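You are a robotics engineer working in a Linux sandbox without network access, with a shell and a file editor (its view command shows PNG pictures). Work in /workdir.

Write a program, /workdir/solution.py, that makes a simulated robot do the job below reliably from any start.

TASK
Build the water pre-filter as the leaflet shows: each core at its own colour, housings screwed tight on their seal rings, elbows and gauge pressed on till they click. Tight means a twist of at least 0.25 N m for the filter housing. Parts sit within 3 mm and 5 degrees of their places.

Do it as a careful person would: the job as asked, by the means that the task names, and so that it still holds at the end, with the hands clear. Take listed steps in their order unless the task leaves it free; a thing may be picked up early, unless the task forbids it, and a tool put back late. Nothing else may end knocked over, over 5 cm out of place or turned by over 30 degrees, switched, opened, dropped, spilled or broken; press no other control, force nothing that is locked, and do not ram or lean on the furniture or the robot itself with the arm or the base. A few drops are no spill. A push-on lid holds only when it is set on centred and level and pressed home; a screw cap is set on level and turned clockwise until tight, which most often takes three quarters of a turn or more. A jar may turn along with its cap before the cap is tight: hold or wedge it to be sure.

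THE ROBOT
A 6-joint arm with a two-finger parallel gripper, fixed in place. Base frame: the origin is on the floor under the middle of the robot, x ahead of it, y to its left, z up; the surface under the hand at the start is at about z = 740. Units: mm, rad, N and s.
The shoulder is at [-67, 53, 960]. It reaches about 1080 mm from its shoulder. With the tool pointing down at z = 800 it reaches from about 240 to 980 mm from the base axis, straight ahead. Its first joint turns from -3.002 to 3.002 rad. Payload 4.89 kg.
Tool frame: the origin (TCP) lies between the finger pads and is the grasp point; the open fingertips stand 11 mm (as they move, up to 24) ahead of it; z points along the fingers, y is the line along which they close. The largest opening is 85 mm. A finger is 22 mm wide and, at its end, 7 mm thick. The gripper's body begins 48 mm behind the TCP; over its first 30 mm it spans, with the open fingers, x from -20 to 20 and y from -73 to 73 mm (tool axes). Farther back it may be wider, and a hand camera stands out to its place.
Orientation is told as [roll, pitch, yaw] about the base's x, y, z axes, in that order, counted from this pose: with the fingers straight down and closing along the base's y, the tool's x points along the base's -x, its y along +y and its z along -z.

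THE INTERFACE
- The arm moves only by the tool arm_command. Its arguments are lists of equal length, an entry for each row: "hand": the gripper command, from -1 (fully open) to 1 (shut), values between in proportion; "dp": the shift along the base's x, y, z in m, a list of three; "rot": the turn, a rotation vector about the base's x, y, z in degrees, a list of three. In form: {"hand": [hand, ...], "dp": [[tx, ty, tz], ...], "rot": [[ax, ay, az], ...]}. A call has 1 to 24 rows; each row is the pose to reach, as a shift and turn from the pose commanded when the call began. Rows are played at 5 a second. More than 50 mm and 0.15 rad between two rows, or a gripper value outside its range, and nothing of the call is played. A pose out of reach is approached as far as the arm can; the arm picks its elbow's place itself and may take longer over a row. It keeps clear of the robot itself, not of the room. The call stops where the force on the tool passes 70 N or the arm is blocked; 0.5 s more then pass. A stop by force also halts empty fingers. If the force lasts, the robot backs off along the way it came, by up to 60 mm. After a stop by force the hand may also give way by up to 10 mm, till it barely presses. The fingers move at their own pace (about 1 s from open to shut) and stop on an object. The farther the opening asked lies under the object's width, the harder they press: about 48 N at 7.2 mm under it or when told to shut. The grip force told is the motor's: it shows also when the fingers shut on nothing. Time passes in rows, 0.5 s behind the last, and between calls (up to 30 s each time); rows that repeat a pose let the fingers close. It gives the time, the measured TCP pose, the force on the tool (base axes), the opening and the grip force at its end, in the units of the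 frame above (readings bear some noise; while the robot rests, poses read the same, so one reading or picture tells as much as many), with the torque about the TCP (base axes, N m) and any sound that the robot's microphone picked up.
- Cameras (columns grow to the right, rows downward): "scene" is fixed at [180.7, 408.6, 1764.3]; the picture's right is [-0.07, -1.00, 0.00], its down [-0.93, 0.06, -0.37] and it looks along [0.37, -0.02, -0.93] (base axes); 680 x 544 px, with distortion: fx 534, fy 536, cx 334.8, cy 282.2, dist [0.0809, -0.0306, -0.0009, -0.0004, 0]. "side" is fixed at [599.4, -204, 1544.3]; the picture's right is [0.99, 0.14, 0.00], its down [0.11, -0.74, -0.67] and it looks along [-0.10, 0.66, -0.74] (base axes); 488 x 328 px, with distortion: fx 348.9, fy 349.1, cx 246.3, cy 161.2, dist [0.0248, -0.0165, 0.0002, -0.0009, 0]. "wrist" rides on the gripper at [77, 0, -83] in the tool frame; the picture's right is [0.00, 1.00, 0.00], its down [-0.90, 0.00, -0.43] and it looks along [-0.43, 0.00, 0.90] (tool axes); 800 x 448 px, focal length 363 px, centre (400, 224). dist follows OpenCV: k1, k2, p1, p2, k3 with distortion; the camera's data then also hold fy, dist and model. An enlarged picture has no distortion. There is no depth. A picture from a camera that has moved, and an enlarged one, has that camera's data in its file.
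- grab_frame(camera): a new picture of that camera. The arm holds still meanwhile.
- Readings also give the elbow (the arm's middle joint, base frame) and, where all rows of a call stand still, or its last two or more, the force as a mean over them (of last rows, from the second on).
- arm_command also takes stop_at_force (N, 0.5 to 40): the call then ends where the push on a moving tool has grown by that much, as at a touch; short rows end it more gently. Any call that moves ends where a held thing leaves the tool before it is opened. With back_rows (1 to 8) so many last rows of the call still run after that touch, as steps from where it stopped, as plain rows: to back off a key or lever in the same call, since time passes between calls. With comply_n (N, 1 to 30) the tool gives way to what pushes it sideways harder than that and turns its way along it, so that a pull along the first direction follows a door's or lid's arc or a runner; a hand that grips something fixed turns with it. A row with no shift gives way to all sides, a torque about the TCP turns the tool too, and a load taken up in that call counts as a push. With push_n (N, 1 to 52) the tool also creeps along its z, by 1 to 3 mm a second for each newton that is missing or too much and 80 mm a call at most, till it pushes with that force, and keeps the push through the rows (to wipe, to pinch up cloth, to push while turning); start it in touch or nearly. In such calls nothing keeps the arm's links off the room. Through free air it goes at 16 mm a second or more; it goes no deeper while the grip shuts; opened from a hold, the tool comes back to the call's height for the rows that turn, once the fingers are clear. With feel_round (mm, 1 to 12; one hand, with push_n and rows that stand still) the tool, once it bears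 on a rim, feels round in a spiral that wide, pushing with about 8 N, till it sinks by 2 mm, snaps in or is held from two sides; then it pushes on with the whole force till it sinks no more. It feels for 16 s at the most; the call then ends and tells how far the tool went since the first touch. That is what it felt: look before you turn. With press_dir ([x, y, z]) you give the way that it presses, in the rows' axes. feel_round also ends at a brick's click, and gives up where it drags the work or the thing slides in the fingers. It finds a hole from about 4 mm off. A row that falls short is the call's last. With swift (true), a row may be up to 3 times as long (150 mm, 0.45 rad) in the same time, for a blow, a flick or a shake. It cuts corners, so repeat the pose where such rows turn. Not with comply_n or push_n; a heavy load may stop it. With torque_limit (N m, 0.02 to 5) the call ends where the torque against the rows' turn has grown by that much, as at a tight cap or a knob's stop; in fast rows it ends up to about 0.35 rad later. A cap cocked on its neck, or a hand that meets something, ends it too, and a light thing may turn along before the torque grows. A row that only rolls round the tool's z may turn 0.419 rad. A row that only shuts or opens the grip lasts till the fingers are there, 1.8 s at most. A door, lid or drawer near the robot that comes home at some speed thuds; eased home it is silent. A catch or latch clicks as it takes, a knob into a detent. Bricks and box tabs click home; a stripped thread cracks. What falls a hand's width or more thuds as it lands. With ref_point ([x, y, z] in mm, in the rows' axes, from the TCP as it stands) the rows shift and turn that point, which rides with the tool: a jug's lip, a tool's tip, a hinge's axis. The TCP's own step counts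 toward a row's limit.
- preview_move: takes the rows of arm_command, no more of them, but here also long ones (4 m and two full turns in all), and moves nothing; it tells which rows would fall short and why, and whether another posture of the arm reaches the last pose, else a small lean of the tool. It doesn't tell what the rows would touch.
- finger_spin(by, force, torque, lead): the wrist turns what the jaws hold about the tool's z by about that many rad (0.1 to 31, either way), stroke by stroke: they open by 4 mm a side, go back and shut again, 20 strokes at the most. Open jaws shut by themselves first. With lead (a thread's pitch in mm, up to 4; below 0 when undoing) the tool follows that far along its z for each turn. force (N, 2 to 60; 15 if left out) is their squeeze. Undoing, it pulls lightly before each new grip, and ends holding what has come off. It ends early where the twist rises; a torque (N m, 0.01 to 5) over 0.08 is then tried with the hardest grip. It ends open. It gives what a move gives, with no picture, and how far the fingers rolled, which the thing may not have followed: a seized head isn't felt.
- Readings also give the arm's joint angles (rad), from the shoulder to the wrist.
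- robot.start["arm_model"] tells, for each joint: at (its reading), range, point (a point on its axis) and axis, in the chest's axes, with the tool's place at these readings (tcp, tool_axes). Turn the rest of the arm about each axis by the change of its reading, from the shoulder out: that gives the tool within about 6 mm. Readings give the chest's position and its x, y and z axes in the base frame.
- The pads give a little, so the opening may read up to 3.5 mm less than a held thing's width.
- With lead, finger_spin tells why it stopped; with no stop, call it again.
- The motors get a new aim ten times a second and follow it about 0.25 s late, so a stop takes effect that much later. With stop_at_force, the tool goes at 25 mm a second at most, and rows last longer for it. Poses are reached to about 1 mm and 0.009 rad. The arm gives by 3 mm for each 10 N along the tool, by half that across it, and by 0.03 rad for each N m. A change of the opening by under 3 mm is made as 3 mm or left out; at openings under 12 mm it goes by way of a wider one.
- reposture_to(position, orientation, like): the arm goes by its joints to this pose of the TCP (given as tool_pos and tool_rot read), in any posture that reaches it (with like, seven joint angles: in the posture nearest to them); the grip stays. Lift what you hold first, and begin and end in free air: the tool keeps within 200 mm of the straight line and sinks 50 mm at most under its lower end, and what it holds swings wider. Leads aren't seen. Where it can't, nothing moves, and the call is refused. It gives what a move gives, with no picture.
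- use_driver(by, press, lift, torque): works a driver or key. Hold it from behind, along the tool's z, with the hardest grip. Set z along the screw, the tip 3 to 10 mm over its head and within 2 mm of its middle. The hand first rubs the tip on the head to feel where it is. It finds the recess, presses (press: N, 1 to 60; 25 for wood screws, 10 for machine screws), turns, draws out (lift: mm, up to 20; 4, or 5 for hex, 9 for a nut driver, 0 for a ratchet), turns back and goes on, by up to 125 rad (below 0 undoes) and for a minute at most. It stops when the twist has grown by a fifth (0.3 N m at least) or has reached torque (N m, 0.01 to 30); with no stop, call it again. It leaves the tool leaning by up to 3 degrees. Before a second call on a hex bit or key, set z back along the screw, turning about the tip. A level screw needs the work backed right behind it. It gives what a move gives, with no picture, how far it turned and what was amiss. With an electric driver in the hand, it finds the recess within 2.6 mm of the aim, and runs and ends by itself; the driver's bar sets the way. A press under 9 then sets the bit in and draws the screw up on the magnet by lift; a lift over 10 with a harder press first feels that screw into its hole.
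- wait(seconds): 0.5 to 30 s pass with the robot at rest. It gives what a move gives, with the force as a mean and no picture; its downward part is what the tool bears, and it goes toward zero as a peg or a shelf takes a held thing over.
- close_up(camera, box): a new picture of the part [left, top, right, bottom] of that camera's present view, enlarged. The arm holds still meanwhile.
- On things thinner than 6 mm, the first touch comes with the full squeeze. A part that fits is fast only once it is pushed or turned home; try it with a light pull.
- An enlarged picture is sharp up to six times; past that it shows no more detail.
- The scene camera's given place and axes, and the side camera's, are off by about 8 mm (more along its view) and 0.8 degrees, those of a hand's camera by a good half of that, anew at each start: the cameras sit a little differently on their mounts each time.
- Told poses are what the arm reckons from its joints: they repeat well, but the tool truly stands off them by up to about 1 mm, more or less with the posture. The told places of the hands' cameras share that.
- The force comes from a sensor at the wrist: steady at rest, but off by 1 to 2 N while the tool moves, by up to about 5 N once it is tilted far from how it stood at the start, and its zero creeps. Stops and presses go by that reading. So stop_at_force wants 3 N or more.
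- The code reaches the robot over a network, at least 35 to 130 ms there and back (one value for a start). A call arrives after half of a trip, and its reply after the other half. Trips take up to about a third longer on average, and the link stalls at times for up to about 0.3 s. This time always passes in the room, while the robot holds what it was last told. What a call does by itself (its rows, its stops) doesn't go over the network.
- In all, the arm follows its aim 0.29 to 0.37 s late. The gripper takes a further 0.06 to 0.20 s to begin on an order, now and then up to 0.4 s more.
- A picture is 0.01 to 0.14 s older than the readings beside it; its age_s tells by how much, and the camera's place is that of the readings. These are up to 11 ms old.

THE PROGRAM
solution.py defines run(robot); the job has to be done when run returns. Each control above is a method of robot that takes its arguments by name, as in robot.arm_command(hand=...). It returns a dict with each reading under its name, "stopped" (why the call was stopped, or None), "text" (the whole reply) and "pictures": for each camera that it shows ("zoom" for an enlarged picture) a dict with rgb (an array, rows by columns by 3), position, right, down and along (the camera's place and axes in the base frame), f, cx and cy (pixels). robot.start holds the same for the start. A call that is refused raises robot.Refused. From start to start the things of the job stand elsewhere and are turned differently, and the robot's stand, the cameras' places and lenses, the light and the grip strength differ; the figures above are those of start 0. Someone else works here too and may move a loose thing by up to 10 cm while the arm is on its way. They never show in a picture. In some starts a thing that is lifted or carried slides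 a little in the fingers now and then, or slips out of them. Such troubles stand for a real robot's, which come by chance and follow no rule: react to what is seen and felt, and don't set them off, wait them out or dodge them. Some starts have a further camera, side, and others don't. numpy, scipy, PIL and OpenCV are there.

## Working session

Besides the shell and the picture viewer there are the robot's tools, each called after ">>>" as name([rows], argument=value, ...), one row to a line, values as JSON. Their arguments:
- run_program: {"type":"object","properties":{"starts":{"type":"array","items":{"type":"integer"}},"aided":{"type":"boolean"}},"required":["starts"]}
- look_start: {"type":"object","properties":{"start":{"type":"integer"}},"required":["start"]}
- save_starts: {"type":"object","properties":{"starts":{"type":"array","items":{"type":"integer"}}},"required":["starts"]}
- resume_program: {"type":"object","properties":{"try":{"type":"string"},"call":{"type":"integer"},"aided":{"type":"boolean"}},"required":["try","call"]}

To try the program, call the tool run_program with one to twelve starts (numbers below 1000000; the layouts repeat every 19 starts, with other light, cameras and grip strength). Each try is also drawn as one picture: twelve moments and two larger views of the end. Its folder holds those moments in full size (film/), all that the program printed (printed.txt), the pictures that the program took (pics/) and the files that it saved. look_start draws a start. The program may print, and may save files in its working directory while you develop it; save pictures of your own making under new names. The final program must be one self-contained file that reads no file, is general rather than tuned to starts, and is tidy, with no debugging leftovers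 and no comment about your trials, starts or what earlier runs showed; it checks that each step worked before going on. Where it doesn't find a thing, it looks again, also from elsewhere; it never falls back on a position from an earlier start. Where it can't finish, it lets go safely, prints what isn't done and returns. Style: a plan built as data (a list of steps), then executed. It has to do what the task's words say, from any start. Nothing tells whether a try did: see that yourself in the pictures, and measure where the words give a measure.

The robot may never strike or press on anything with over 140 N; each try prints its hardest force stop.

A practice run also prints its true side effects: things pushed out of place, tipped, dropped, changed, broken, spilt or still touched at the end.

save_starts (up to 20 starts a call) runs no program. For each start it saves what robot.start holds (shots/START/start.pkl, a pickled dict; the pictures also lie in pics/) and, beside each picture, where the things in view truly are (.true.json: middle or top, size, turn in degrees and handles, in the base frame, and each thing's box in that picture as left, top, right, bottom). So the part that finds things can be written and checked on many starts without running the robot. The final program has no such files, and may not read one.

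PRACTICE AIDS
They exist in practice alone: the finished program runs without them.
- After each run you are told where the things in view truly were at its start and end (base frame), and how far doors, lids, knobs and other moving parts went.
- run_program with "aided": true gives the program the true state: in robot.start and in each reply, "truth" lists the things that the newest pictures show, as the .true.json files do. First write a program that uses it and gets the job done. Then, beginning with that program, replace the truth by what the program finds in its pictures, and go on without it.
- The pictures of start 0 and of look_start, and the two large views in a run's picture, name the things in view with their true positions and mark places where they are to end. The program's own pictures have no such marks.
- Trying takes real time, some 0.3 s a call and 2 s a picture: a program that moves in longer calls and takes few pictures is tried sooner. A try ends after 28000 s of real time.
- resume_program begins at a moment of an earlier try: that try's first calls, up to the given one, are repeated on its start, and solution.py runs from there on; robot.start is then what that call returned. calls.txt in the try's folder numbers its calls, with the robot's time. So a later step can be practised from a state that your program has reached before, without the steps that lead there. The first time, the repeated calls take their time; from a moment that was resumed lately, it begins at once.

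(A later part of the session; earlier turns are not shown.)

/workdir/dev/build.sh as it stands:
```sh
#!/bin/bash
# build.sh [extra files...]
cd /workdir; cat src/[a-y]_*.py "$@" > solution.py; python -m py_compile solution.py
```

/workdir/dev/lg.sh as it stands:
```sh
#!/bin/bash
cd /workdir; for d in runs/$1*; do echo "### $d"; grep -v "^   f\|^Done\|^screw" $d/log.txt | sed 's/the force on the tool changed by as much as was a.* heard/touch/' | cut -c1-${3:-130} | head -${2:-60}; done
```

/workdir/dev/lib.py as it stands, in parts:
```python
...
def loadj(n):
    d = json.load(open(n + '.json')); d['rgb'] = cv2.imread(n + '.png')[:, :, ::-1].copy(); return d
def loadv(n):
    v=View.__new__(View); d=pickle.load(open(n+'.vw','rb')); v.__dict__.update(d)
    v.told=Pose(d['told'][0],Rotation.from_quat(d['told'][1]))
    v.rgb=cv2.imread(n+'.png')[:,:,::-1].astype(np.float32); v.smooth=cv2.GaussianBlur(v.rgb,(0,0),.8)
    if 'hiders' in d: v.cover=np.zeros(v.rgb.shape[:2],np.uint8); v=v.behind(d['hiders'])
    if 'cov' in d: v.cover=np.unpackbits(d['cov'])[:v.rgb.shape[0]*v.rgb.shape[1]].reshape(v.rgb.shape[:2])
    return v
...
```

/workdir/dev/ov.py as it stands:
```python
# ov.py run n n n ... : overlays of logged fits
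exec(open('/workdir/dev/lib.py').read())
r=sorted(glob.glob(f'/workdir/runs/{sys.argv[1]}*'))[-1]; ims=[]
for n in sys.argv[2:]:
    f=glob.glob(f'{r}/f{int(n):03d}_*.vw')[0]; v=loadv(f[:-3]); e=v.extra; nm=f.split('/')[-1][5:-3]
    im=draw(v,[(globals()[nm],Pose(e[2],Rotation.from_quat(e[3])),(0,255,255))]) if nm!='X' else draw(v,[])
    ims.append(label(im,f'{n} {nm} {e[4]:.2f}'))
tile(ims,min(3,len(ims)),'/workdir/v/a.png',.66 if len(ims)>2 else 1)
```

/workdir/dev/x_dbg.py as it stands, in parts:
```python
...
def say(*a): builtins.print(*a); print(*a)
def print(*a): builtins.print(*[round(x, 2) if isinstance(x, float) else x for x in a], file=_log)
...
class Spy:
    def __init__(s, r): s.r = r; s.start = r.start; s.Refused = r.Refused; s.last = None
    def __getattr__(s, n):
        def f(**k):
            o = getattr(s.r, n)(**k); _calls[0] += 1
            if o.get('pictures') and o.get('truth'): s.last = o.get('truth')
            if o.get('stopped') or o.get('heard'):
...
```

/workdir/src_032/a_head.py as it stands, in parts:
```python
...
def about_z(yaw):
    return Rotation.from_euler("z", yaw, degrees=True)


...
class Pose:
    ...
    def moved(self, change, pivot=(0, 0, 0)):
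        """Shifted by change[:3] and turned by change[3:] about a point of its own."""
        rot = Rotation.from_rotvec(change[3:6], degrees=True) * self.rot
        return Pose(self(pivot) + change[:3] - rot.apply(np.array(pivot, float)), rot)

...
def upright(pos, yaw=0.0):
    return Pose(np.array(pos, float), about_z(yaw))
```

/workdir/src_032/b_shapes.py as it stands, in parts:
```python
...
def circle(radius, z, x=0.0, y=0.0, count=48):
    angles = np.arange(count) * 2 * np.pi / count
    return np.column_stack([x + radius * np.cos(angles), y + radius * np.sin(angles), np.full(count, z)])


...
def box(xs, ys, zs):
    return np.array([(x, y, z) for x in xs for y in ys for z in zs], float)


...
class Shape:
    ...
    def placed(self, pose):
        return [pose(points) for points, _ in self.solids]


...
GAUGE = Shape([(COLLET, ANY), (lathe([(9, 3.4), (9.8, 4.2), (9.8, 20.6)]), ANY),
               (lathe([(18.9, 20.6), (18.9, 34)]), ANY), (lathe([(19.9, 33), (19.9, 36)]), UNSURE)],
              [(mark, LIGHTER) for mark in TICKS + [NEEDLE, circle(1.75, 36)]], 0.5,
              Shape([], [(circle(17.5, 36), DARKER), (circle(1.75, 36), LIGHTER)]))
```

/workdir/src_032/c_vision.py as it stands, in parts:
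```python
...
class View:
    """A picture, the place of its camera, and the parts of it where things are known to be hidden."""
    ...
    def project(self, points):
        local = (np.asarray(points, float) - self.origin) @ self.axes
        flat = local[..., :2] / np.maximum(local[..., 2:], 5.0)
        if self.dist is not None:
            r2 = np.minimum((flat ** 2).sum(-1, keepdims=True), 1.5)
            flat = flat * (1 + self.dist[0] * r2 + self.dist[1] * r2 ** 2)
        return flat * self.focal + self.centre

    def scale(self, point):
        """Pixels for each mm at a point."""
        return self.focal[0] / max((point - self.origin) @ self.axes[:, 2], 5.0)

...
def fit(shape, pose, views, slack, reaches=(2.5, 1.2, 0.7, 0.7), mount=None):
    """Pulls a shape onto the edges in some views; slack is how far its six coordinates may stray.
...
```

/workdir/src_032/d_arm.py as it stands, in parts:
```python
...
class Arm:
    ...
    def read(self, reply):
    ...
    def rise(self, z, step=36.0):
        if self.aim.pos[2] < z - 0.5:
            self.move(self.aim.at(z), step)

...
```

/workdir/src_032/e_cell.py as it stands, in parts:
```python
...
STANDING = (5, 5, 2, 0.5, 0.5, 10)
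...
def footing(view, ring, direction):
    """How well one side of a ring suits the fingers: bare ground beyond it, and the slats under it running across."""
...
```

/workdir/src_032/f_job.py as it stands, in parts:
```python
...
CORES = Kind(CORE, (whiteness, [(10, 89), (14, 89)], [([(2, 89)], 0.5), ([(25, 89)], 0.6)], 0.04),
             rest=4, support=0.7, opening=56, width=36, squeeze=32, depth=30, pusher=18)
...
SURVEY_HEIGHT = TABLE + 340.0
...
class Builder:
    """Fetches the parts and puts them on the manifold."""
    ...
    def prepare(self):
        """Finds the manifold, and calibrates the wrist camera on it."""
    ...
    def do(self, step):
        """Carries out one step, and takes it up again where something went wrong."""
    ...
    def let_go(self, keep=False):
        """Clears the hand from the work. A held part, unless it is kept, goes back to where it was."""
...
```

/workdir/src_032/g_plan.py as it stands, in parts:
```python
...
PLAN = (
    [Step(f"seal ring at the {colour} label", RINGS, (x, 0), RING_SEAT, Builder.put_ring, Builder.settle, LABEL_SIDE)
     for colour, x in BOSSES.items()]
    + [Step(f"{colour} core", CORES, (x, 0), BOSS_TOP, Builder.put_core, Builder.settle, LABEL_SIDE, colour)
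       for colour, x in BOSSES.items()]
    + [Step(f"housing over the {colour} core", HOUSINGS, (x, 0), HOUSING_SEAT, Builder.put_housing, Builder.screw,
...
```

```bash
cd /workdir; grep -l "left the tool" runs/*/log.txt; grep -h "left the tool" runs/*/log.txt | cut -c1-200; ls runs/032_start59 | grep -v "^f[0-9]"; cat runs/032_start59/printed.txt | tail -5
```

```text
runs/020_start40/log.txt
runs/020_start52/log.txt
runs/024_start39/log.txt
runs/024_start49/log.txt
runs/024_start51/log.txt
runs/028_start39/log.txt
runs/029_start39/log.txt
runs/030_start39/log.txt
runs/032_start57/log.txt
runs/032_start59/log.txt
runs/032_start60/log.txt
  # 91 stopped in row 7: the held thing left the tool; the commanded pose is  heard None [249.5, 735.5, 818.0] F [0.0, 0.2, -0.6] op 0.0
  # 24 stopped in row 1: the held thing left the tool; the commanded pose is  heard None [230.3, 717.1, 821.4] F [0.2, 0.3, -0.5] op 0.0
  # 55 stopped in row 7: the held thing left the tool; the commanded pose is  heard None [200.7, 719.0, 924.0] F [0.2, 0.6, 0.9] op 0.0
  # 34 stopped in row 2: the held thing left the tool; the commanded pose is  heard None [404.8, 502.1, 822.3] F [-0.2, -0.2, 0.0] op 0.0
  # 66 stopped in row 8: the held thing left the tool; the commanded pose is  heard thud [323.4, 624.1, 926.2] F [0.2, 0.5, 0.0] op 0.0
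  # 30 stopped in row 1: the held thing left the tool; the commanded pose is  heard None [423.4, 711.3, 922.7] F [0.3, 0.4, 0.2] op 0.0
  # 49 stopped in row 4: the held thing left the tool; the commanded pose is  heard None [144.0, 804.5, 780.8] F [-0.1, 0.8, 0.2] op 0.0
  # 78 stopped in row 8: the held thing left the tool; the commanded pose is  heard None [139.8, 785.2, 926.0] F [-0.1, 0.6, -0.6] op 0.0
  # 99 stopped in row 5: the held thing left the tool; the commanded pose is  heard None [134.0, 770.5, 902.3] F [-0.3, 0.4, -0.3] op 0.0
  # 27 stopped in row 13: the held thing left the tool; the commanded pose is heard thud [410.6, 541.5, 925.2] F [0.2, -0.3, 0.1] op 0.0
  # 33 stopped in row 11: the held thing left the tool; the commanded pose is heard thud [367.4, 587.9, 924.8] F [-0.3, 0.0, 0.3] op 0.0
  # 119 stopped in row 14: the held thing left the tool; the commanded pose is heard None [593.2, 562.1, 924.7] F [-0.6, 0.2, 1.1] op 3.8
  # 44 stopped in row 8: the held thing left the tool; the commanded pose is  heard None [160.6, 790.2, 925.9] F [-0.1, -0.6, 0.9] op 0.0
  # 217 stopped in row 10: the held thing left the tool; the commanded pose is heard thud [410.8, 537.8, 925.4] F [-0.1, 0.2, -1.1] op 0.0
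  # 269 stopped in row 15: the held thing left the tool; the commanded pose is heard None [388.9, 610.9, 789.7] F [0.2, -0.2, -0.6] op 0.0
  # 296 stopped in row 7: the held thing left the tool; the commanded pose is  heard thud [488.4, 466.6, 1105.0] F [0.2, -0.3, -1.2] op 0.0
  # 165 stopped in row 19: the held thing left the tool; the commanded pose is heard thud [486.4, 593.7, 977.4] F [0.3, 0.3, 0.1] op 33.3
  # 131 stopped in row 12: the held thing left the tool; the commanded pose is heard thud [231.4, 768.2, 978.2] F [1.1, -1.1, 0.0] op 33.2
calls.txt
film
film.png
log.txt
pics
printed.txt
solution.py
```

```bash
cd /workdir; cat dev/x_r.py; cat > dev/x_s.py <<'EOF'

def xrun(robot):
    CORES.squeeze = 0
    b = Builder(robot); b.prepare()
    first = 4 if abs(b.eyes.manifold.pos[0] - 541) < 30 else 3
    for s in PLAN[:first]: b.eyes.mounted += s.kind.shape.placed(upright((*s.place, s.seat)))
    for s in PLAN[first:6]:
        b.do(s); say('Done', s.name)
    b.let_go(); b.arm.rise(SURVEY_HEIGHT)
EOF
dev/build.sh dev/x_dbg.py dev/x_s.py
```

```text
def xrun(robot):
    b = Builder(robot); _B[0] = b; b.prepare()
    for step in PLAN[:3]:
        try: b.do(step)
        except Trouble as t: say('fail', t); break
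    b.let_go()
```

>>> resume_program(try="032_start59", call=147)

```text
start 59: the program ran to its end; ended at 293 s after 0 calls; force stops 0; side effects: none; picture: runs/033_start59/film.png
truly, at the start (base frame, mm): filter manifold middle [513.0, 553.0, 774.0], turned -167.0 degrees; seal ring middle [224.0, 789.0, 754.0], turned -49.0 degrees; white filter core middle [315.0, 867.0, 786.0], turned -49.0 degrees; seal ring middle [273.0, 732.0, 754.0], turned -49.0 degrees; orange filter core middle [364.0, 811.0, 786.0], turned -49.0 degrees; seal ring middle [322.0, 675.0, 754.0], turned -49.0 degrees; black filter core middle [413.0, 754.0, 786.0], turned -49.0 degrees; filter housing middle [756.0, 399.0, 794.0], turned -44.0 degrees; filter housing middle [862.0, 400.0, 794.0], turned -44.0 degrees; filter housing middle [863.0, 294.0, 794.0], turned -44.0 degrees; elbow fitting middle [760.0, 275.0, 761.0], turned -44.0 degrees; elbow fitting middle [803.0, 233.0, 761.0], turned -44.0 degrees; pressure gauge middle [708.0, 329.0, 762.0], turned -44.0 degrees
truly, at the end (base frame, mm): filter manifold middle [513.0, 553.0, 774.0], turned -167.0 degrees; seal ring middle [435.0, 525.0, 776.0], turned 104.0 degrees; white filter core middle [596.0, 561.0, 830.0], turned 173.0 degrees; seal ring middle [515.0, 542.0, 776.0], turned 106.0 degrees; orange filter core middle [364.0, 811.0, 786.0], turned -49.0 degrees; seal ring middle [595.0, 560.0, 776.0], turned 104.0 degrees; black filter core middle [413.0, 754.0, 786.0], turned -49.0 degrees; filter housing middle [756.0, 399.0, 794.0], turned -44.0 degrees; filter housing middle [862.0, 400.0, 794.0], turned -44.0 degrees; filter housing middle [863.0, 294.0, 794.0], turned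 -44.0 degrees; elbow fitting middle [760.0, 275.0, 761.0], turned -44.0 degrees; elbow fitting middle [803.0, 233.0, 761.0], turned -44.0 degrees; pressure gauge middle [708.0, 329.0, 762.0], turned -44.0 degrees; pre-filter leaflet middle [777.0, 803.0, 873.0], turned -45.0 degrees; filter housing tray middle [827.0, 364.0, 748.0], turned -44.0 degrees; filter core tray middle [349.0, 797.0, 748.0], turned -49.0 degrees
Traceback (most recent call last):
  File "solution.py", line 1394, in run
    try: (globals().get('xrun') or _run)(Spy(robot))
         ~~~~~~~~~~~~~~~~~~~~~~~~~~~~~~~^^^^^^^^^^^^
  File "solution.py", line 1399, in xrun
    b = Builder(robot); b.prepare()
  File "solution.py", line 900, in __init__
    self.eyes = Eyes(self.arm, robot.start["pictures"]["wrist"])
                               ~~~~~~~~~~~~~~~~~~~~~~~^^^^^^^^^
KeyError: 'wrist'
```

>>> resume_program(try="032_start60", call=113)

```text
start 60: the program ran to its end; ended at 214 s after 0 calls; force stops 0; side effects: none; picture: runs/034_start60/film.png
truly, at the start (base frame, mm): filter manifold middle [396.0, 450.0, 774.0], turned -113.0 degrees; seal ring middle [77.0, 765.0, 754.0], turned -53.0 degrees; white filter core middle [173.0, 837.0, 786.0], turned -53.0 degrees; seal ring middle [122.0, 705.0, 754.0], turned -53.0 degrees; orange filter core middle [218.0, 776.0, 786.0], turned -53.0 degrees; seal ring middle [166.0, 645.0, 754.0], turned -53.0 degrees; black filter core middle [263.0, 716.0, 786.0], turned -53.0 degrees; filter housing middle [573.0, 382.0, 794.0], turned -45.0 degrees; filter housing middle [679.0, 382.0, 794.0], turned -45.0 degrees; filter housing middle [679.0, 276.0, 794.0], turned -45.0 degrees; elbow fitting middle [576.0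, 258.0, 761.0], turned -45.0 degrees; elbow fitting middle [618.0, 215.0, 761.0], turned -45.0 degrees; pressure gauge middle [525.0, 313.0, 762.0], turned -45.0 degrees; filter housing tray middle [643.0, 346.0, 748.0], turned -45.0 degrees; pre-filter leaflet middle [582.0, 791.0, 873.0], turned -46.0 degrees; filter core tray middle [202.0, 764.0, 748.0], turned -53.0 degrees
truly, at the end (base frame, mm): filter manifold middle [396.0, 450.0, 774.0], turned -113.0 degrees; seal ring middle [406.0, 446.0, 776.0], turned 158.0 degrees; white filter core middle [173.0, 837.0, 786.0], turned -53.0 degrees; seal ring middle [438.0, 521.0, 776.0], turned 158.0 degrees; orange filter core middle [218.0, 776.0, 786.0], turned -53.0 degrees; seal ring middle [373.0, 370.0, 776.0], turned 158.0 degrees; black filter core middle [263.0, 716.0, 786.0], turned -53.0 degrees; filter housing middle [573.0, 382.0, 794.0], turned -45.0 degrees; filter housing middle [679.0, 382.0, 794.0], turned -45.0 degrees; filter housing middle [679.0, 276.0, 794.0], turned -45.0 degrees; elbow fitting middle [576.0, 258.0, 761.0], turned -45.0 degrees; elbow fitting middle [618.0, 215.0, 761.0], turned -45.0 degrees; pressure gauge middle [525.0, 313.0, 762.0], turned -45.0 degrees; filter housing tray middle [643.0, 346.0, 748.0], turned -45.0 degrees
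Traceback (most recent call last):
  File "solution.py", line 1394, in run
    try: (globals().get('xrun') or _run)(Spy(robot))
         ~~~~~~~~~~~~~~~~~~~~~~~~~~~~~~~^^^^^^^^^^^^
  File "solution.py", line 1399, in xrun
    b = Builder(robot); b.prepare()
  File "solution.py", line 900, in __init__
    self.eyes = Eyes(self.arm, robot.start["pictures"]["wrist"])
                               ~~~~~~~~~~~~~~~~~~~~~~~^^^^^^^^^
KeyError: 'wrist'
```

```bash
cd /workdir; python - <<'EOF'
s=open('dev/x_dbg.py').read()
s=s.replace("    def __init__(s, r): s.r = r; s.start = r.start; s.Refused = r.Refused; s.last = None\n",
"""    def __init__(s, r):
        s.r = r; s.start = r.start; s.Refused = r.Refused; s.last = None
        if 'wrist' not in (r.start.get('pictures') or {}):
            s.start = dict(r.start); s.start['pictures'] = {c: r.grab_frame(camera=c)['pictures'][c] for c in ('wrist', 'scene')}
""")
open('dev/x_dbg.py','w').write(s)
EOF
sed -i 's/abs(b.eyes.manifold.pos\[0\] - 541) < 30/b.eyes.manifold.pos[0] > 460/' dev/x_s.py; dev/build.sh dev/x_dbg.py dev/x_s.py
```

```text
(no output)
```

>>> resume_program(try="032_start59", call=147)

```text
start 59: the program ran to its end; ended at 454 s after 82 calls; force stops 0; side effects: none; picture: runs/035_start59/film.png
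truly, at the start (base frame, mm): filter manifold middle [513.0, 553.0, 774.0], turned -167.0 degrees; seal ring middle [224.0, 789.0, 754.0], turned -49.0 degrees; white filter core middle [315.0, 867.0, 786.0], turned -49.0 degrees; seal ring middle [273.0, 732.0, 754.0], turned -49.0 degrees; orange filter core middle [364.0, 811.0, 786.0], turned -49.0 degrees; seal ring middle [322.0, 675.0, 754.0], turned -49.0 degrees; black filter core middle [413.0, 754.0, 786.0], turned -49.0 degrees; filter housing middle [756.0, 399.0, 794.0], turned -44.0 degrees; filter housing middle [862.0, 400.0, 794.0], turned -44.0 degrees; filter housing middle [863.0, 294.0, 794.0], turned -44.0 degrees; elbow fitting middle [760.0, 275.0, 761.0], turned -44.0 degrees; elbow fitting middle [803.0, 233.0, 761.0], turned -44.0 degrees; pressure gauge middle [708.0, 329.0, 762.0], turned -44.0 degrees
truly, at the end (base frame, mm): filter manifold middle [513.0, 553.0, 774.0], turned -167.0 degrees; seal ring middle [435.0, 525.0, 776.0], turned 104.0 degrees; white filter core middle [596.0, 561.0, 830.0], turned 173.0 degrees; seal ring middle [515.0, 542.0, 776.0], turned 106.0 degrees; orange filter core middle [515.0, 543.0, 830.0], turned 169.0 degrees; seal ring middle [595.0, 560.0, 776.0], turned 104.0 degrees; black filter core middle [436.0, 525.0, 830.0], turned 178.0 degrees; filter housing middle [756.0, 399.0, 794.0], turned -44.0 degrees; filter housing middle [862.0, 400.0, 794.0], turned -44.0 degrees; filter housing middle [863.0, 294.0, 794.0], turned -44.0 degrees; elbow fitting middle [760.0, 275.0, 761.0], turned -44.0 degrees; elbow fitting middle [803.0, 233.0, 761.0], turned -44.0 degrees; pressure gauge middle [708.0, 329.0, 762.0], turned -44.0 degrees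; filter core tray middle [349.0, 797.0, 748.0], turned -49.0 degrees
Done orange core
Done black core
```

>>> resume_program(try="032_start60", call=113)

```text
start 60: the program ran to its end; ended at 433 s after 113 calls; force stops 0; side effects: none; picture: runs/036_start60/film.png
truly, at the start (base frame, mm): filter manifold middle [396.0, 450.0, 774.0], turned -113.0 degrees; seal ring middle [77.0, 765.0, 754.0], turned -53.0 degrees; white filter core middle [173.0, 837.0, 786.0], turned -53.0 degrees; seal ring middle [122.0, 705.0, 754.0], turned -53.0 degrees; orange filter core middle [218.0, 776.0, 786.0], turned -53.0 degrees; seal ring middle [166.0, 645.0, 754.0], turned -53.0 degrees; black filter core middle [263.0, 716.0, 786.0], turned -53.0 degrees; filter housing middle [573.0, 382.0, 794.0], turned -45.0 degrees; filter housing middle [679.0, 382.0, 794.0], turned -45.0 degrees; filter housing middle [679.0, 276.0, 794.0], turned -45.0 degrees; elbow fitting middle [576.0, 258.0, 761.0], turned -45.0 degrees; elbow fitting middle [618.0, 215.0, 761.0], turned -45.0 degrees; pressure gauge middle [525.0, 313.0, 762.0], turned -45.0 degrees; filter housing tray middle [643.0, 346.0, 748.0], turned -45.0 degrees; pre-filter leaflet middle [582.0, 791.0, 873.0], turned -46.0 degrees; filter core tray middle [202.0, 764.0, 748.0], turned -53.0 degrees
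truly, at the end (base frame, mm): filter manifold middle [396.0, 450.0, 774.0], turned -113.0 degrees; seal ring middle [406.0, 446.0, 776.0], turned 158.0 degrees; white filter core middle [439.0, 521.0, 830.0], turned -134.0 degrees; seal ring middle [438.0, 521.0, 776.0], turned 158.0 degrees; orange filter core middle [406.0, 445.0, 830.0], turned -134.0 degrees; seal ring middle [373.0, 370.0, 776.0], turned 158.0 degrees; black filter core middle [374.0, 371.0, 830.0], turned -140.0 degrees; filter housing middle [573.0, 382.0, 794.0], turned -45.0 degrees; filter housing middle [679.0, 382.0, 794.0], turned -45.0 degrees; filter housing middle [679.0, 276.0, 794.0], turned -45.0 degrees; elbow fitting middle [576.0, 258.0, 761.0], turned -45.0 degrees; elbow fitting middle [618.0, 215.0, 761.0], turned -45.0 degrees; pressure gauge middle [525.0, 313.0, 762.0], turned -45.0 degrees; filter housing tray middle [643.0, 346.0, 748.0], turned -45.0 degrees
Done white core
Done orange core
Done black core
```

```bash
cd /workdir; dev/lg.sh 035 40 170; dev/lg.sh 036 40 170
```

```text
### runs/035_start59
== orange core t 316.8 call 10
  held [ -0.06   0.91 -78.16] [  0.15   0.11 -64.02] op 35.1 45.8
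  held [ -0.04   0.9  -78.37] [ -0.02   0.18 -64.44] op 35.1 46.0
  held [ -0.09   0.86 -78.35] [ -0.06   0.15 -63.85] op 35.1 45.9
  # 41 stopped in row 6: touch None [515.3, 541.9, 865.0] F [0.8, 0.7, 0.3] op 35.1
  release foot 46.65 F [0.8 0.7 0.3]
  on (array([ 0.16, -0.5 , -0.55]), 0.1, -0.2) click False
== black core t 383.9 call 45
  held [ -0.27   0.74 -77.48] [  0.12  -0.08 -55.64] op 34.8 43.6
  held [ -0.2    0.77 -77.77] [ -0.02   0.06 -56.02] op 34.8 43.3
  held [ -0.24   0.69 -77.77] [ -0.08   0.03 -56.96] op 34.8 43.1
  # 73 stopped in row 4: touch None [435.6, 523.6, 864.5] F [0.7, 0.5, 0.5] op 34.3
  release foot 46.73 F [0.7 0.5 0.5]
  on (array([-0.37,  1.03, -0.78]), 1.4, -0.9) click False
### runs/036_start60
== white core t 240.5 call 10
  held [  1.83  -0.57 -77.11] [  0.21  -0.09 -56.36] op 34.8 49.3
  held [  1.82  -0.52 -77.1 ] [  0.19  -0.08 -56.51] op 34.8 48.7
  held [  1.8   -0.52 -77.17] [  0.14  -0.06 -55.25] op 34.8 48.9
  # 39 stopped in row 24: touch None [439.2, 521.2, 864.7] F [0.7, -0.6, 1.2] op 34.4
  release foot 47.52 F [ 0.7 -0.6  1.2]
  on (array([-0.25,  0.55, -0.4 ]), 0.2, 1.0) click False
== orange core t 304.7 call 43
  held [  1.45  -0.38 -77.19] [  0.27   0.08 -59.71] op 34.8 49.1
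  held [  1.43  -0.37 -77.18] [  0.21   0.05 -59.51] op 34.8 48.6
  held [  1.42  -0.38 -77.2 ] [  0.18   0.05 -58.86] op 34.8 48.7
  # 71 stopped in row 24: touch None [406.3, 445.6, 864.6] F [0.4, 0.0, 0.7] op 34.8
  release foot 47.4 F [0.4 0.  0.7]
  on (array([ 0.37,  0.18, -0.72]), 0.2, 0.1) click False
== black core t 364.8 call 75
  held [  1.49  -0.77 -77.23] [ -0.04  -0.17 -64.48] op 35.6 47.0
  held [  1.47  -0.79 -77.13] [ -0.07  -0.28 -63.69] op 35.6 46.7
  held [  1.51  -0.77 -77.3 ] [ -0.14  -0.19 -63.72] op 35.6 46.2
  # 104 stopped in row 24: touch None [373.6, 370.3, 864.7] F [0.6, 0.1, 0.3] op 35.6
  release foot 47.39 F [0.6 0.1 0.3]
  on (array([-0.14, -0.29, -0.76]), 0.2, -0.0) click False
```

```bash
cd /workdir; grep "GAUGE" runs/032_start56/log.txt | cut -c1-150; cat > dev/t20.py <<'EOF'
exec(open('/workdir/dev/lib.py').read())
for r in sorted(glob.glob('/workdir/runs/032_*')):
    for f in sorted(glob.glob(r+'/f*_GAUGE.vw'))[:3]:
        v=loadv(f[:-3]); e=v.extra; P=Pose(e[2],Rotation.from_quat(e[3])); out=[]
        for t in (-54,-27,0,27,54):
            Q,s=fit(GAUGE,P.moved(np.array([0,0,0,0,0,t])),[v],STANDING); out.append(f'{Q.yaw:.0f}:{s:.2f}')
        print(r[-2:],f[-13:-9],f'{e[4]:.2f} scale {v.scale(P.pos):.1f}',*out)
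EOF
python dev/t20.py
```

```text
   f131_GAUGE locate sup 0.79 [520.13 315.86 743.9 ] d [-0.02  0.05 -0.1 ] yaw -19.0 tilt 0.0
   f132_GAUGE locate sup 0.78 [519.3  316.15 743.95] d [ 0.17 -0.11  0.05] yaw -19.0 tilt 0.2
   f133_GAUGE locate sup 0.83 [519.3  316.16 743.75] d [-0.    0.01 -0.2 ] yaw -19.0 tilt 0.1
   f134_GAUGE in_fingers sup 0.86 [  0.82   0.5  -44.19] d [ 0.07  0.37 -0.14] yaw -64.9 tilt 0.6
   f135_GAUGE in_fingers sup 0.85 [  0.74   0.48 -44.13] d [-0.08 -0.02  0.06] yaw -65.0 tilt 0.6
   f136_GAUGE in_fingers sup 0.85 [  0.75   0.47 -44.14] d [-2.25 -0.43  3.05] yaw -65.0 tilt 0.5
   f137_GAUGE in_fingers sup 0.85 [  0.81   0.46 -44.08] d [-6.72 -0.04  2.56] yaw -65.0 tilt 0.7
   f138_GAUGE in_fingers sup 0.99 [  0.7    0.65 -44.17] d [ 1.81 -1.45  2.7 ] yaw -91.7 tilt 0.7
   f139_GAUGE in_fingers sup 0.85 [  0.9    0.41 -44.02] d [-11.78   0.71   1.23] yaw -65.1 tilt 0.9
   f140_GAUGE in_fingers sup 0.86 [  0.61   0.54 -44.22] d [6.57 0.04 1.48] yaw -64.9 tilt 0.4
   f142_GAUGE in_fingers sup 0.85 [  0.74   0.42 -44.13] d [-0.   -0.06  0.  ] yaw -65.0 tilt 0.5
   f143_GAUGE in_fingers sup 0.85 [  0.74   0.44 -44.14] d [-2.18 -0.43  2.99] yaw -65.0 tilt 0.5
   f144_GAUGE in_fingers sup 0.84 [  0.81   0.4  -44.09] d [-6.63 -0.08  2.51] yaw -65.1 tilt 0.7
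   f145_GAUGE in_fingers sup 0.99 [  0.68   0.62 -44.15] d [ 1.86 -1.    2.65] yaw -91.7 tilt 0.6
   f146_GAUGE in_fingers sup 0.85 [  0.88   0.37 -44.02] d [-11.71   0.69   1.19] yaw -65.1 tilt 0.9
   f147_GAUGE in_fingers sup 0.49 [ -2.3    0.45 -47.18] d [ 4.98  1.63 -1.55] yaw -63.1 tilt 8.5
   f150_GAUGE seen_on sup 0.84 [204.7  451.62 768.19] d [0.18 0.06 0.19] yaw 1.5 tilt 0.3
54 f125 1.00 scale 5.2 -99:0.70 -72:0.76 -45:1.00 -18:0.79 9:0.71
54 f126 0.90 scale 5.6 -99:0.67 -72:0.72 -45:0.90 -18:0.76 9:0.70
54 f127 0.93 scale 6.8 -99:0.71 -72:0.77 -45:0.93 -18:0.80 9:0.74
55 f114 1.00 scale 5.2 -99:0.69 -72:0.76 -45:1.00 -18:0.79 9:0.71
55 f115 0.88 scale 5.6 -99:0.65 -72:0.70 -45:0.88 -18:0.74 9:0.68
55 f116 0.91 scale 6.9 -99:0.69 -72:0.74 -45:0.91 -18:0.77 9:0.71
56 f131 0.79 scale 5.4 -73:0.77 -46:0.99 -19:0.79 8:0.71 35:0.62
56 f132 0.78 scale 6.2 -73:0.75 -46:0.93 -19:0.78 8:0.71 35:0.65
56 f133 0.83 scale 7.4 -73:0.79 -46:0.96 -19:0.83 8:0.77 35:0.69
58 f120 0.84 scale 5.0 -99:0.61 -72:0.66 -45:0.84 -18:0.69 9:0.62
58 f121 0.82 scale 5.6 -99:0.59 -72:0.64 -45:0.82 -18:0.67 9:0.61
58 f122 0.83 scale 6.9 -99:0.61 -72:0.65 -45:0.83 -18:0.69 9:0.63
61 f119 0.90 scale 5.1 -99:0.67 -72:0.72 -45:0.89 -18:0.74 9:0.69
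61 f120 0.91 scale 5.6 -99:0.68 -72:0.73 -45:0.91 -18:0.76 9:0.70
61 f121 0.94 scale 6.8 -99:0.72 -72:0.78 -45:0.94 -18:0.80 9:0.74
62 f119 0.97 scale 5.3 -99:0.73 -72:0.78 -45:0.98 -18:0.81 9:0.74
62 f120 0.91 scale 5.6 -99:0.68 -72:0.74 -45:0.91 -18:0.77 9:0.71
62 f121 0.91 scale 6.9 -99:0.69 -72:0.74 -45:0.91 -18:0.77 9:0.72
63 f123 0.87 scale 4.8 -99:0.65 -72:0.69 -45:0.86 -18:0.72 9:0.66
63 f124 0.86 scale 5.6 -99:0.63 -72:0.68 -45:0.86 -18:0.70 9:0.65
63 f125 0.88 scale 6.9 -99:0.67 -72:0.71 -45:0.89 -18:0.76 9:0.69
```

```bash
cd /workdir; grep -v "MANIFOLD" runs/032_start57/log.txt | cut -c1-170 | head -60
```

```text
== seal ring at the white label t 27.8 call 9
   f006_RING locate sup 0.97 [195.57 660.36 752.96] d [0.76 0.05 0.96] yaw 0.5 tilt 0.5
   f007_RING locate sup 1.00 [195.35 660.99 752.42] d [-0.22  0.63 -0.54] yaw 0.4 tilt 1.2
   f008_RING locate sup 1.00 [194.98 661.05 751.7 ] d [ 0.06  0.48 -0.72] yaw 0.8 tilt 0.5
  # 23 stopped in row 8: the force on the tool changed by as much as was aske heard None [175.3, 631.2, 777.1] F [0.2, 0.6, -0.4] op 14.8
!! TROUBLE ('the part is not in the fingers',) call 25
  release foot 11.7 F [ 0.8  0.9 -1.5]
   f009_RING locate sup 1.00 [260.92 620.04 753.74] d [ 0.83 -1.5   1.74] yaw 0.2 tilt 0.6
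   f010_RING locate sup 1.00 [259.69 622.7  752.26] d [-0.23  0.66 -1.48] yaw 0.4 tilt 1.4
   f011_RING locate sup 1.00 [259.16 622.67 751.53] d [-0.1  -0.03 -0.73] yaw 1.1 tilt 0.3
   f012_RING in_fingers sup 0.97 [  1.47  24.12 -19.77] d [ 1.39 -0.91 -1.15] yaw -145.1 tilt 0.5
  held [  1.47  24.12 -19.77] [  -0.3    -0.45 -145.15] op 6.0 56.1
   f013_RING in_fingers sup 0.97 [  1.57  24.26 -19.98] d [ 0.1   0.14 -0.21] yaw -144.8 tilt 0.5
  held [  1.57  24.26 -19.98] [  -0.37   -0.37 -144.78] op 6.0 55.5
   f015_RING in_fingers sup 0.99 [  1.3   24.12 -19.75] d [-0.27 -0.14  0.23] yaw -145.0 tilt 0.9
  held [  1.3   24.12 -19.75] [  -0.65   -0.54 -144.99] op 6.0 55.9
  release foot 53.8 F [ 0.4  0.8 -0.7]
   f018_RING seen_on sup 1.00 [511.56 333.28 774.3 ] d [0.77 0.71 0.3 ] yaw 65.1 tilt 0.6
  on (array([ 0.97, -0.4 ,  0.3 ]), 0.6, 0.2) click False
Done: seal ring at the white label
== seal ring at the orange label t 124.8 call 63
   f019_RING locate sup 0.99 [324.49 582.01 752.78] d [ 0.02 -0.37  0.78] yaw -0.5 tilt 0.5
   f020_RING locate sup 1.00 [323.52 583.49 752.29] d [ 0.03 -0.52 -0.49] yaw -0.6 tilt 1.1
   f021_RING locate sup 1.00 [324.66 582.98 751.42] d [ 0.28 -0.51 -0.87] yaw -0.1 tilt 0.6
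   f022_RING in_fingers sup 0.86 [  0.16 -26.   -18.43] d [ 0.26 -2.58 -0.4 ] yaw 32.5 tilt 0.7
   f023_RING in_fingers sup 0.95 [  0.98 -26.9  -20.4 ] d [-0.62  0.8   0.64] yaw 32.0 tilt 2.6
   f024_RING in_fingers sup 0.94 [  1.06 -26.93 -20.42] d [-1.35  0.77  0.46] yaw 30.9 tilt 2.2
   f025_RING in_fingers sup 0.95 [  0.94 -26.9  -20.41] d [ 0.12 -0.06  0.43] yaw 32.5 tilt 2.9
   f026_RING in_fingers sup 0.77 [  1.41 -26.75 -18.44] d [-0.88  0.96  1.93] yaw 31.0 tilt 6.2
   f027_RING in_fingers sup 0.75 [  0.61 -27.09 -21.72] d [ 2.26 -1.1  -1.41] yaw 33.0 tilt 5.9
  held [  0.16 -26.   -18.43] [ 0.26  0.7  32.55] op 6.0 56.3
   f028_RING in_fingers sup 0.88 [  0.44 -26.29 -19.09] d [ 0.29 -0.29 -0.66] yaw 33.9 tilt 1.1
   f029_RING in_fingers sup 0.90 [  0.77 -26.61 -19.8 ] d [-1.1   1.1   1.63] yaw 33.2 tilt 1.7
   f030_RING in_fingers sup 0.90 [  0.82 -26.62 -19.79] d [-1.05  1.09  1.44] yaw 32.9 tilt 1.4
   f031_RING in_fingers sup 0.91 [  0.92 -26.84 -20.34] d [0.76 0.02 0.94] yaw 34.3 tilt 2.6
   f032_RING in_fingers sup 0.70 [  1.65 -26.94 -18.62] d [-1.01  0.77  2.06] yaw 33.8 tilt 7.3
   f033_RING in_fingers sup 0.68 [  0.75 -27.9  -24.97] d [ 2.25 -2.76 -4.21] yaw 34.9 tilt 10.1
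  held [  0.44 -26.29 -19.09] [-0.28  1.06 33.88] op 6.0 56.0
   f035_RING in_fingers sup 0.89 [  0.3  -26.31 -19.11] d [-0.15 -0.02 -0.02] yaw 34.7 tilt 1.6
   f036_RING in_fingers sup 0.93 [  0.71 -26.75 -20.07] d [-0.59  1.26  2.02] yaw 34.3 tilt 2.5
   f037_RING in_fingers sup 0.90 [  0.72 -26.71 -19.95] d [-1.52  0.44  1.89] yaw 34.2 tilt 2.0
   f038_RING in_fingers sup 0.95 [  0.82 -26.94 -20.5 ] d [0.46 0.21 1.46] yaw 35.3 tilt 3.3
   f039_RING in_fingers sup 0.68 [  1.61 -26.99 -17.84] d [-0.65  1.01  3.38] yaw 34.6 tilt 9.5
   f040_RING in_fingers sup 0.79 [  0.38 -27.15 -21.92] d [ 1.78 -0.86 -0.45] yaw 35.8 tilt 7.0
  held [  0.3  -26.31 -19.11] [-0.37  1.57 34.66] op 6.0 55.7
  release foot 54.83 F [ 0.2  0.2 -0.5]
   f043_RING seen_on sup 1.00 [545.89 406.73 774.16] d [ 0.52 -0.13  0.16] yaw 65.4 tilt 1.1
  on (array([ 0.1 , -0.52,  0.16]), 1.1, 0.5) click False
Done: seal ring at the orange label
== seal ring at the black label t 185.9 call 96
   f044_RING locate sup 0.00 [638.89 500.35 752.  ] d [0. 0. 0.] yaw 0.0 tilt 0.0
   f045_RING locate sup 0.00 [639.84 492.92 752.  ] d [0. 0. 0.] yaw 0.0 tilt 20.0
   f046_RING locate sup 0.00 [637.31 494.19 752.  ] d [0. 0. 0.] yaw 0.0 tilt 20.0
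   f047_RING locate sup 0.00 [624.61 503.08 752.  ] d [0. 0. 0.] yaw 0.0 tilt 20.0
   f048_RING locate sup 0.00 [639.84 491.65 752.  ] d [0. 0. 0.] yaw 0.0 tilt 20.0
   f049_RING locate sup 0.10 [638.39 496.47 752.5 ] d [-0.19  2.28  0.5 ] yaw 1.9 tilt 25.1
   f050_RING locate sup 0.00 [624.61 495.46 752.  ] d [0. 0. 0.] yaw 0.0 tilt 20.0
   f051_RING locate sup 1.00 [189.71 650.8  752.11] d [0.13 0.05 0.11] yaw 1.3 tilt 0.5
   f052_RING locate sup 1.00 [189.61 651.6  751.94] d [-0.1  -0.2  -0.16] yaw 1.0 tilt 0.6
   f053_RING locate sup 1.00 [190.45 652.14 751.45] d [-0.02  0.12 -0.49] yaw 1.6 tilt 0.6
```

```bash
cd /workdir; cat dev/t18.py; sed -n 8,30p runs/032_start57/calls.txt | tr '\n' ';'; ls runs/032_start57/pics | head -30 | tr '\n' ' '
```

```text
exec(open('/workdir/dev/lib.py').read())
for run in sorted(glob.glob('runs/024_*') + glob.glob('runs/028_*') + glob.glob('runs/020_*')):
    s = int(run.split('start')[1]); T = truth(s); ty = [t['yaw'] for t in T if t['name'] == 'seal ring'][0]
    W = [(json.load(open(j)), j) for j in sorted(glob.glob(run + '/pics/*_wrist.json'))]
    for f in sorted(glob.glob(run + '/f*_RING.vw'))[:18]:
        e = pickle.load(open(f, 'rb'))['extra']
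        if e[5][0] != 5: continue
        v = loadv(f[:-3]); P = Pose(e[2], Rotation.from_quat(e[3]))
        if v.origin[2] < 1100: continue
        j = [j for d, j in W if np.linalg.norm(np.array(d['position']) - v.told.pos) < .3]
        if not j: continue
        w = View(loadj(j[0][:-5])); w.origin, w.axes = v.origin, v.axes
        A = np.arange(-180, 180, 5); c = np.array([-footing(w, P, ty + 90 + a) for a in A])
        print(s, f[-12:-8], 'best', A[c.argmin()], ' '.join('%4d' % (1000 * x) for x in c[::3]))
8 27.8 s arm_command;9 27.9 s grab_frame;10 32.2 s arm_command;11 36.7 s arm_command;12 36.8 s grab_frame;13 37.3 s close_up;14 41.8 s arm_command;15 41.9 s close_up;16 43.2 s arm_command;17 48.7 s arm_command;18 49.8 s arm_command;19 49.9 s close_up;20 51.3 s arm_command;21 52.8 s arm_command;22 54.7 s arm_command;23 56.8 s arm_command;24 57.9 s arm_command;25 59.2 s arm_command;26 60.3 s arm_command;27 61.2 s arm_command;28 63.9 s arm_command;29 66.6 s arm_command;30 71.5 s arm_command;000_scene.json 000_scene.png 000_side.json 000_side.png 000_wrist.json 000_wrist.png 003_wrist.json 003_wrist.png 006_wrist.json 006_wrist.png 010_wrist.json 010_wrist.png 013_wrist.json 013_wrist.png 017_wrist.json 017_wrist.png 018_zoom.json 018_zoom.png 021_zoom.json 021_zoom.png 026_zoom.json 026_zoom.png 041_wrist.json 041_wrist.png 043_zoom.json 043_zoom.png 046_zoom.json 046_zoom.png 051_zoom.json 051_zoom.png 
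```

```bash
cd /workdir; cat > dev/t21.py <<'EOF'
exec(open('/workdir/dev/lib.py').read())
run='runs/032_start57'
v=loadv(run+'/f006_RING'); e=v.extra; P=Pose(e[2],Rotation.from_quat(e[3]))
w=View(loadj(run+'/pics/017_wrist')); w.origin,w.axes=v.origin,v.axes
A=np.arange(-180,180,15); print(' '.join(f'{a}:{300*footing(w,P,a):.1f}' for a in A))
im=w.rgb[:,:,::-1].astype(np.uint8).copy()
for a,c in ((59,(0,255,0)),(-121,(0,0,255))):
    for u in w.project(P.pos+about_z(a).apply(box(range(32,70,4),range(-16,17,8),[0]))): cv2.circle(im,tuple(u.round().astype(int)),1,c,-1)
cv2.imwrite('v/a.png',cv2.resize(im,None,fx=1.5,fy=1.5))
EOF
python dev/t21.py
```

```text
-180:-67.6 -165:-17.8 -150:25.9 -135:59.1 -120:70.0 -105:52.6 -90:30.1 -75:17.5 -60:-59.0 -45:-78.0 -30:-101.7 -15:-76.2 0:-42.2 15:20.0 30:34.0 45:59.1 60:70.0 75:52.6 90:24.7 105:-24.0 120:-76.9 135:-96.5 150:-97.5 165:-94.3
```

View /workdir/v/a.png

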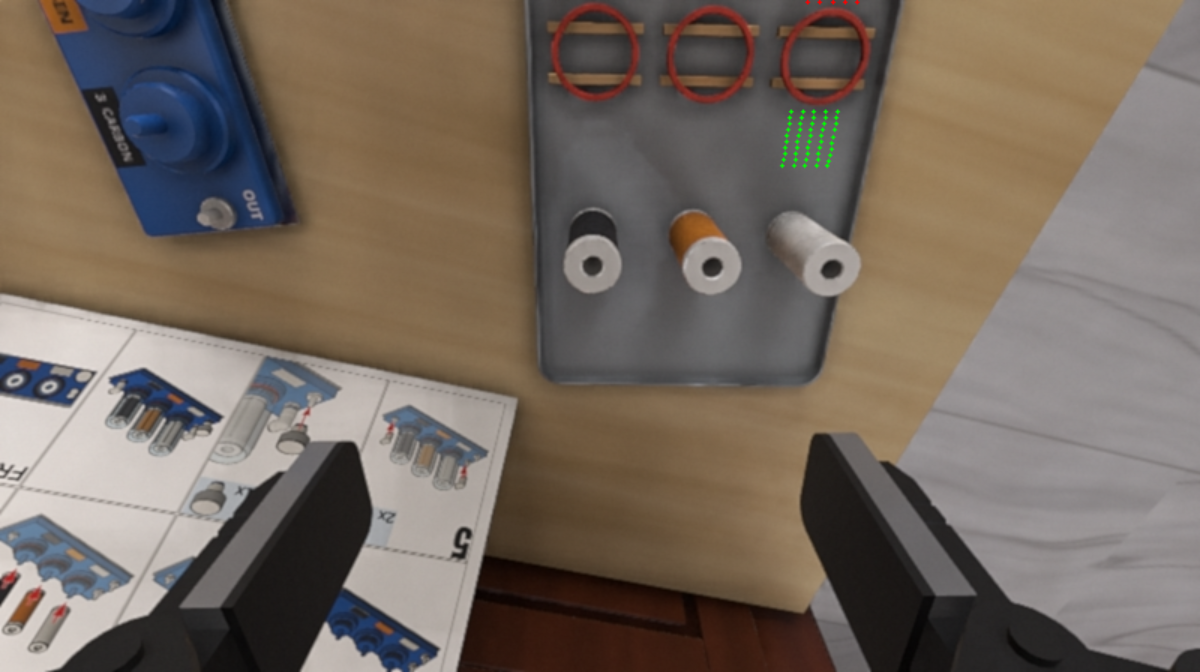

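```bash
cd /workdir; grep -v "MANIFOLD\|locate sup 0\.[0-6]" runs/032_start57/log.txt | cut -c1-190 | sed -n 51,90p
```

```text
   f051_RING locate sup 1.00 [189.71 650.8  752.11] d [0.13 0.05 0.11] yaw 1.3 tilt 0.5
   f052_RING locate sup 1.00 [189.61 651.6  751.94] d [-0.1  -0.2  -0.16] yaw 1.0 tilt 0.6
   f053_RING locate sup 1.00 [190.45 652.14 751.45] d [-0.02  0.12 -0.49] yaw 1.6 tilt 0.6
  # 115 stopped in row 11: the force on the tool changed by as much as was ask heard None [209.3, 621.7, 775.2] F [-0.4, 0.0, -0.4] op 14.8
!! TROUBLE ('the part is not in the fingers',) call 117
  release foot 11.45 F [-0.5  0.7 -0.6]
   f054_RING locate sup 1.00 [194.12 642.62 750.01] d [ 0.56  0.32 -1.99] yaw -0.5 tilt 6.0
   f055_RING locate sup 1.00 [194.07 644.27 749.05] d [-0.05  0.65 -0.96] yaw 0.3 tilt 10.6
   f056_RING locate sup 1.00 [193.42 644.58 748.56] d [-0.22  0.31 -0.5 ] yaw 0.1 tilt 10.0
  # 140 stopped in row 18: the force on the tool changed by as much as was ask heard None [210.2, 675.6, 767.2] F [-0.6, -0.2, -0.1] op 14.8
   f057_RING in_fingers sup 0.96 [  0.33  24.09 -15.07] d [-0.02 -1.14  4.5 ] yaw -149.4 tilt 5.9
  held [  0.33  24.09 -15.07] [   4.35    3.98 -149.23] op 6.5 56.9
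   f058_RING in_fingers sup 0.63 [  0.32  24.08 -16.67] d [-0.02 -0.01 -1.6 ] yaw -150.4 tilt 7.8
   f059_RING in_fingers sup 0.99 [  0.23  23.57 -18.29] d [-0.1   1.19 -0.21] yaw -150.7 tilt 9.0
   f060_RING in_fingers sup 0.99 [  0.27  23.6  -18.31] d [-1.3  -0.5  -0.43] yaw -152.1 tilt 9.2
   f061_RING in_fingers sup 0.97 [  0.14  23.52 -18.17] d [ 0.19  0.28 -0.2 ] yaw -148.7 tilt 8.8
   f062_RING in_fingers sup 0.61 [  1.29  24.84 -15.99] d [-0.61 -0.11  1.41] yaw -150.5 tilt 20.2
   f063_RING in_fingers sup 0.85 [ -0.18  23.09 -17.6 ] d [ 1.08  0.71 -0.02] yaw -149.0 tilt 6.6
  held [  0.23  23.57 -18.29] [   8.98   -0.27 -150.73] op 6.5 57.2
   f065_RING in_fingers sup 0.57 [  0.66  23.28 -19.28] d [ 0.43 -0.29 -0.99] yaw -150.1 tilt 10.8
   f066_RING in_fingers sup 0.96 [  0.51  22.48 -20.9 ] d [-0.58  0.62  0.39] yaw -152.4 tilt 14.9
   f067_RING in_fingers sup 0.97 [  0.55  22.49 -20.92] d [-2.23 -1.08  0.16] yaw -154.6 tilt 15.1
   f068_RING in_fingers sup 0.96 [  0.5   22.47 -20.92] d [-0.61  0.62  0.22] yaw -148.5 tilt 14.8
   f069_RING in_fingers sup 0.56 [  1.33  23.97 -17.78] d [-1.37 -0.46  2.73] yaw -152.6 tilt 19.4
   f070_RING in_fingers sup 0.70 [ -0.29  21.85 -20.45] d [0.25 0.85 0.19] yaw -146.6 tilt 13.6
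  held [  0.55  22.49 -20.92] [  14.77   -3.12 -154.97] op 7.2 57.2
  # 159 None heard thud, thud [430.7, 341.2, 1100.6] F [0.2, 0.2, -0.7] op 6.0
   f072_RING in_fingers sup 0.64 [  3.18  21.66 -21.97] d [ 2.63 -0.83 -1.05] yaw -161.1 tilt 14.7
   f073_RING in_fingers sup 0.63 [  3.76  21.74 -22.8 ] d [-1.92  0.1   1.11] yaw -156.1 tilt 14.2
   f074_RING in_fingers sup 0.66 [  6.91  30.24 -21.22] d [-2.54 -2.54  2.42] yaw -153.1 tilt 13.5
   f075_RING in_fingers sup 0.63 [  1.92  21.56 -20.96] d [-1.71 -1.79  2.83] yaw -154.8 tilt 14.2
   f076_RING in_fingers sup 0.62 [  7.26  30.83 -21.18] d [-0.74 -1.95  1.78] yaw -155.9 tilt 20.7
   f077_RING in_fingers sup 0.65 [  2.    23.25 -24.27] d [-0.47  0.75 -1.01] yaw -153.2 tilt 12.6
  held [  3.18  21.66 -21.97] [  13.53   -5.69 -161.78] op 6.0 55.5
   f079_RING in_fingers sup 0.52 [  2.97  21.73 -21.89] d [-0.21  0.06  0.08] yaw -162.6 tilt 14.0
   f080_RING in_fingers sup 0.51 [  2.05  22.15 -19.96] d [-1.98 -1.23  5.  ] yaw -161.0 tilt 11.9
   f081_RING in_fingers sup 0.73 [  7.37  30.47 -21.56] d [-3.12 -3.19  2.75] yaw -159.0 tilt 11.9
   f082_RING in_fingers sup 0.51 [  2.92  23.08 -26.41] d [ 0.26  0.56 -1.21] yaw -161.4 tilt 13.7
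   f083_RING in_fingers sup 0.61 [  8.8   32.64 -24.62] d [ 0.54 -0.16 -1.38] yaw -160.6 tilt 17.4
   f084_RING in_fingers sup 0.53 [  2.94  23.72 -29.54] d [ 2.51  2.06 -4.55] yaw -159.4 tilt 16.5
```

View /workdir/runs/032_start57/film.png

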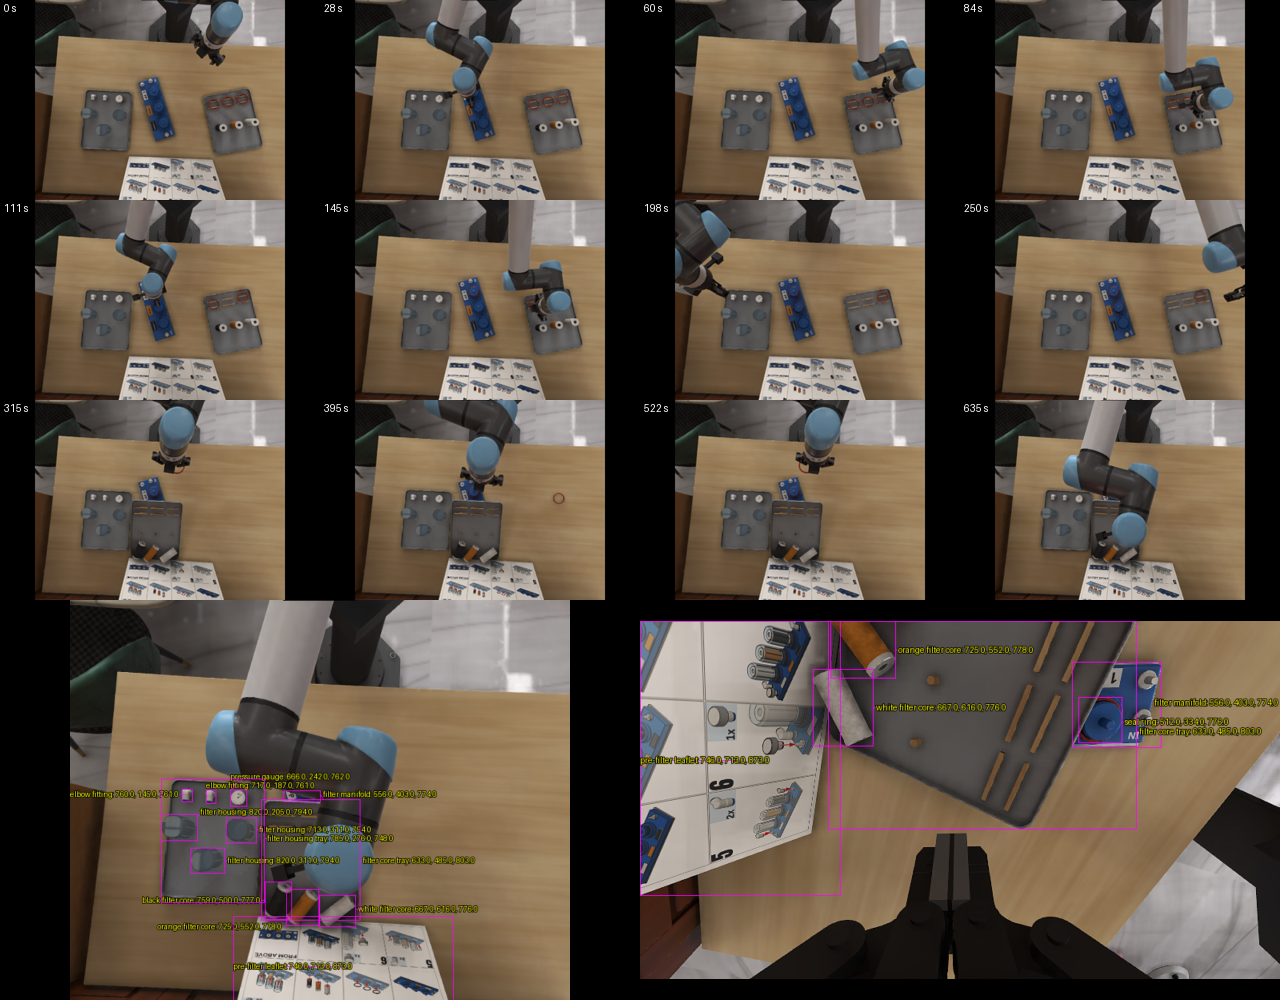

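```bash
cd /workdir; python dev/ov.py 032_start57 53 56 57 59 66 72
```

```text
(no output)
```

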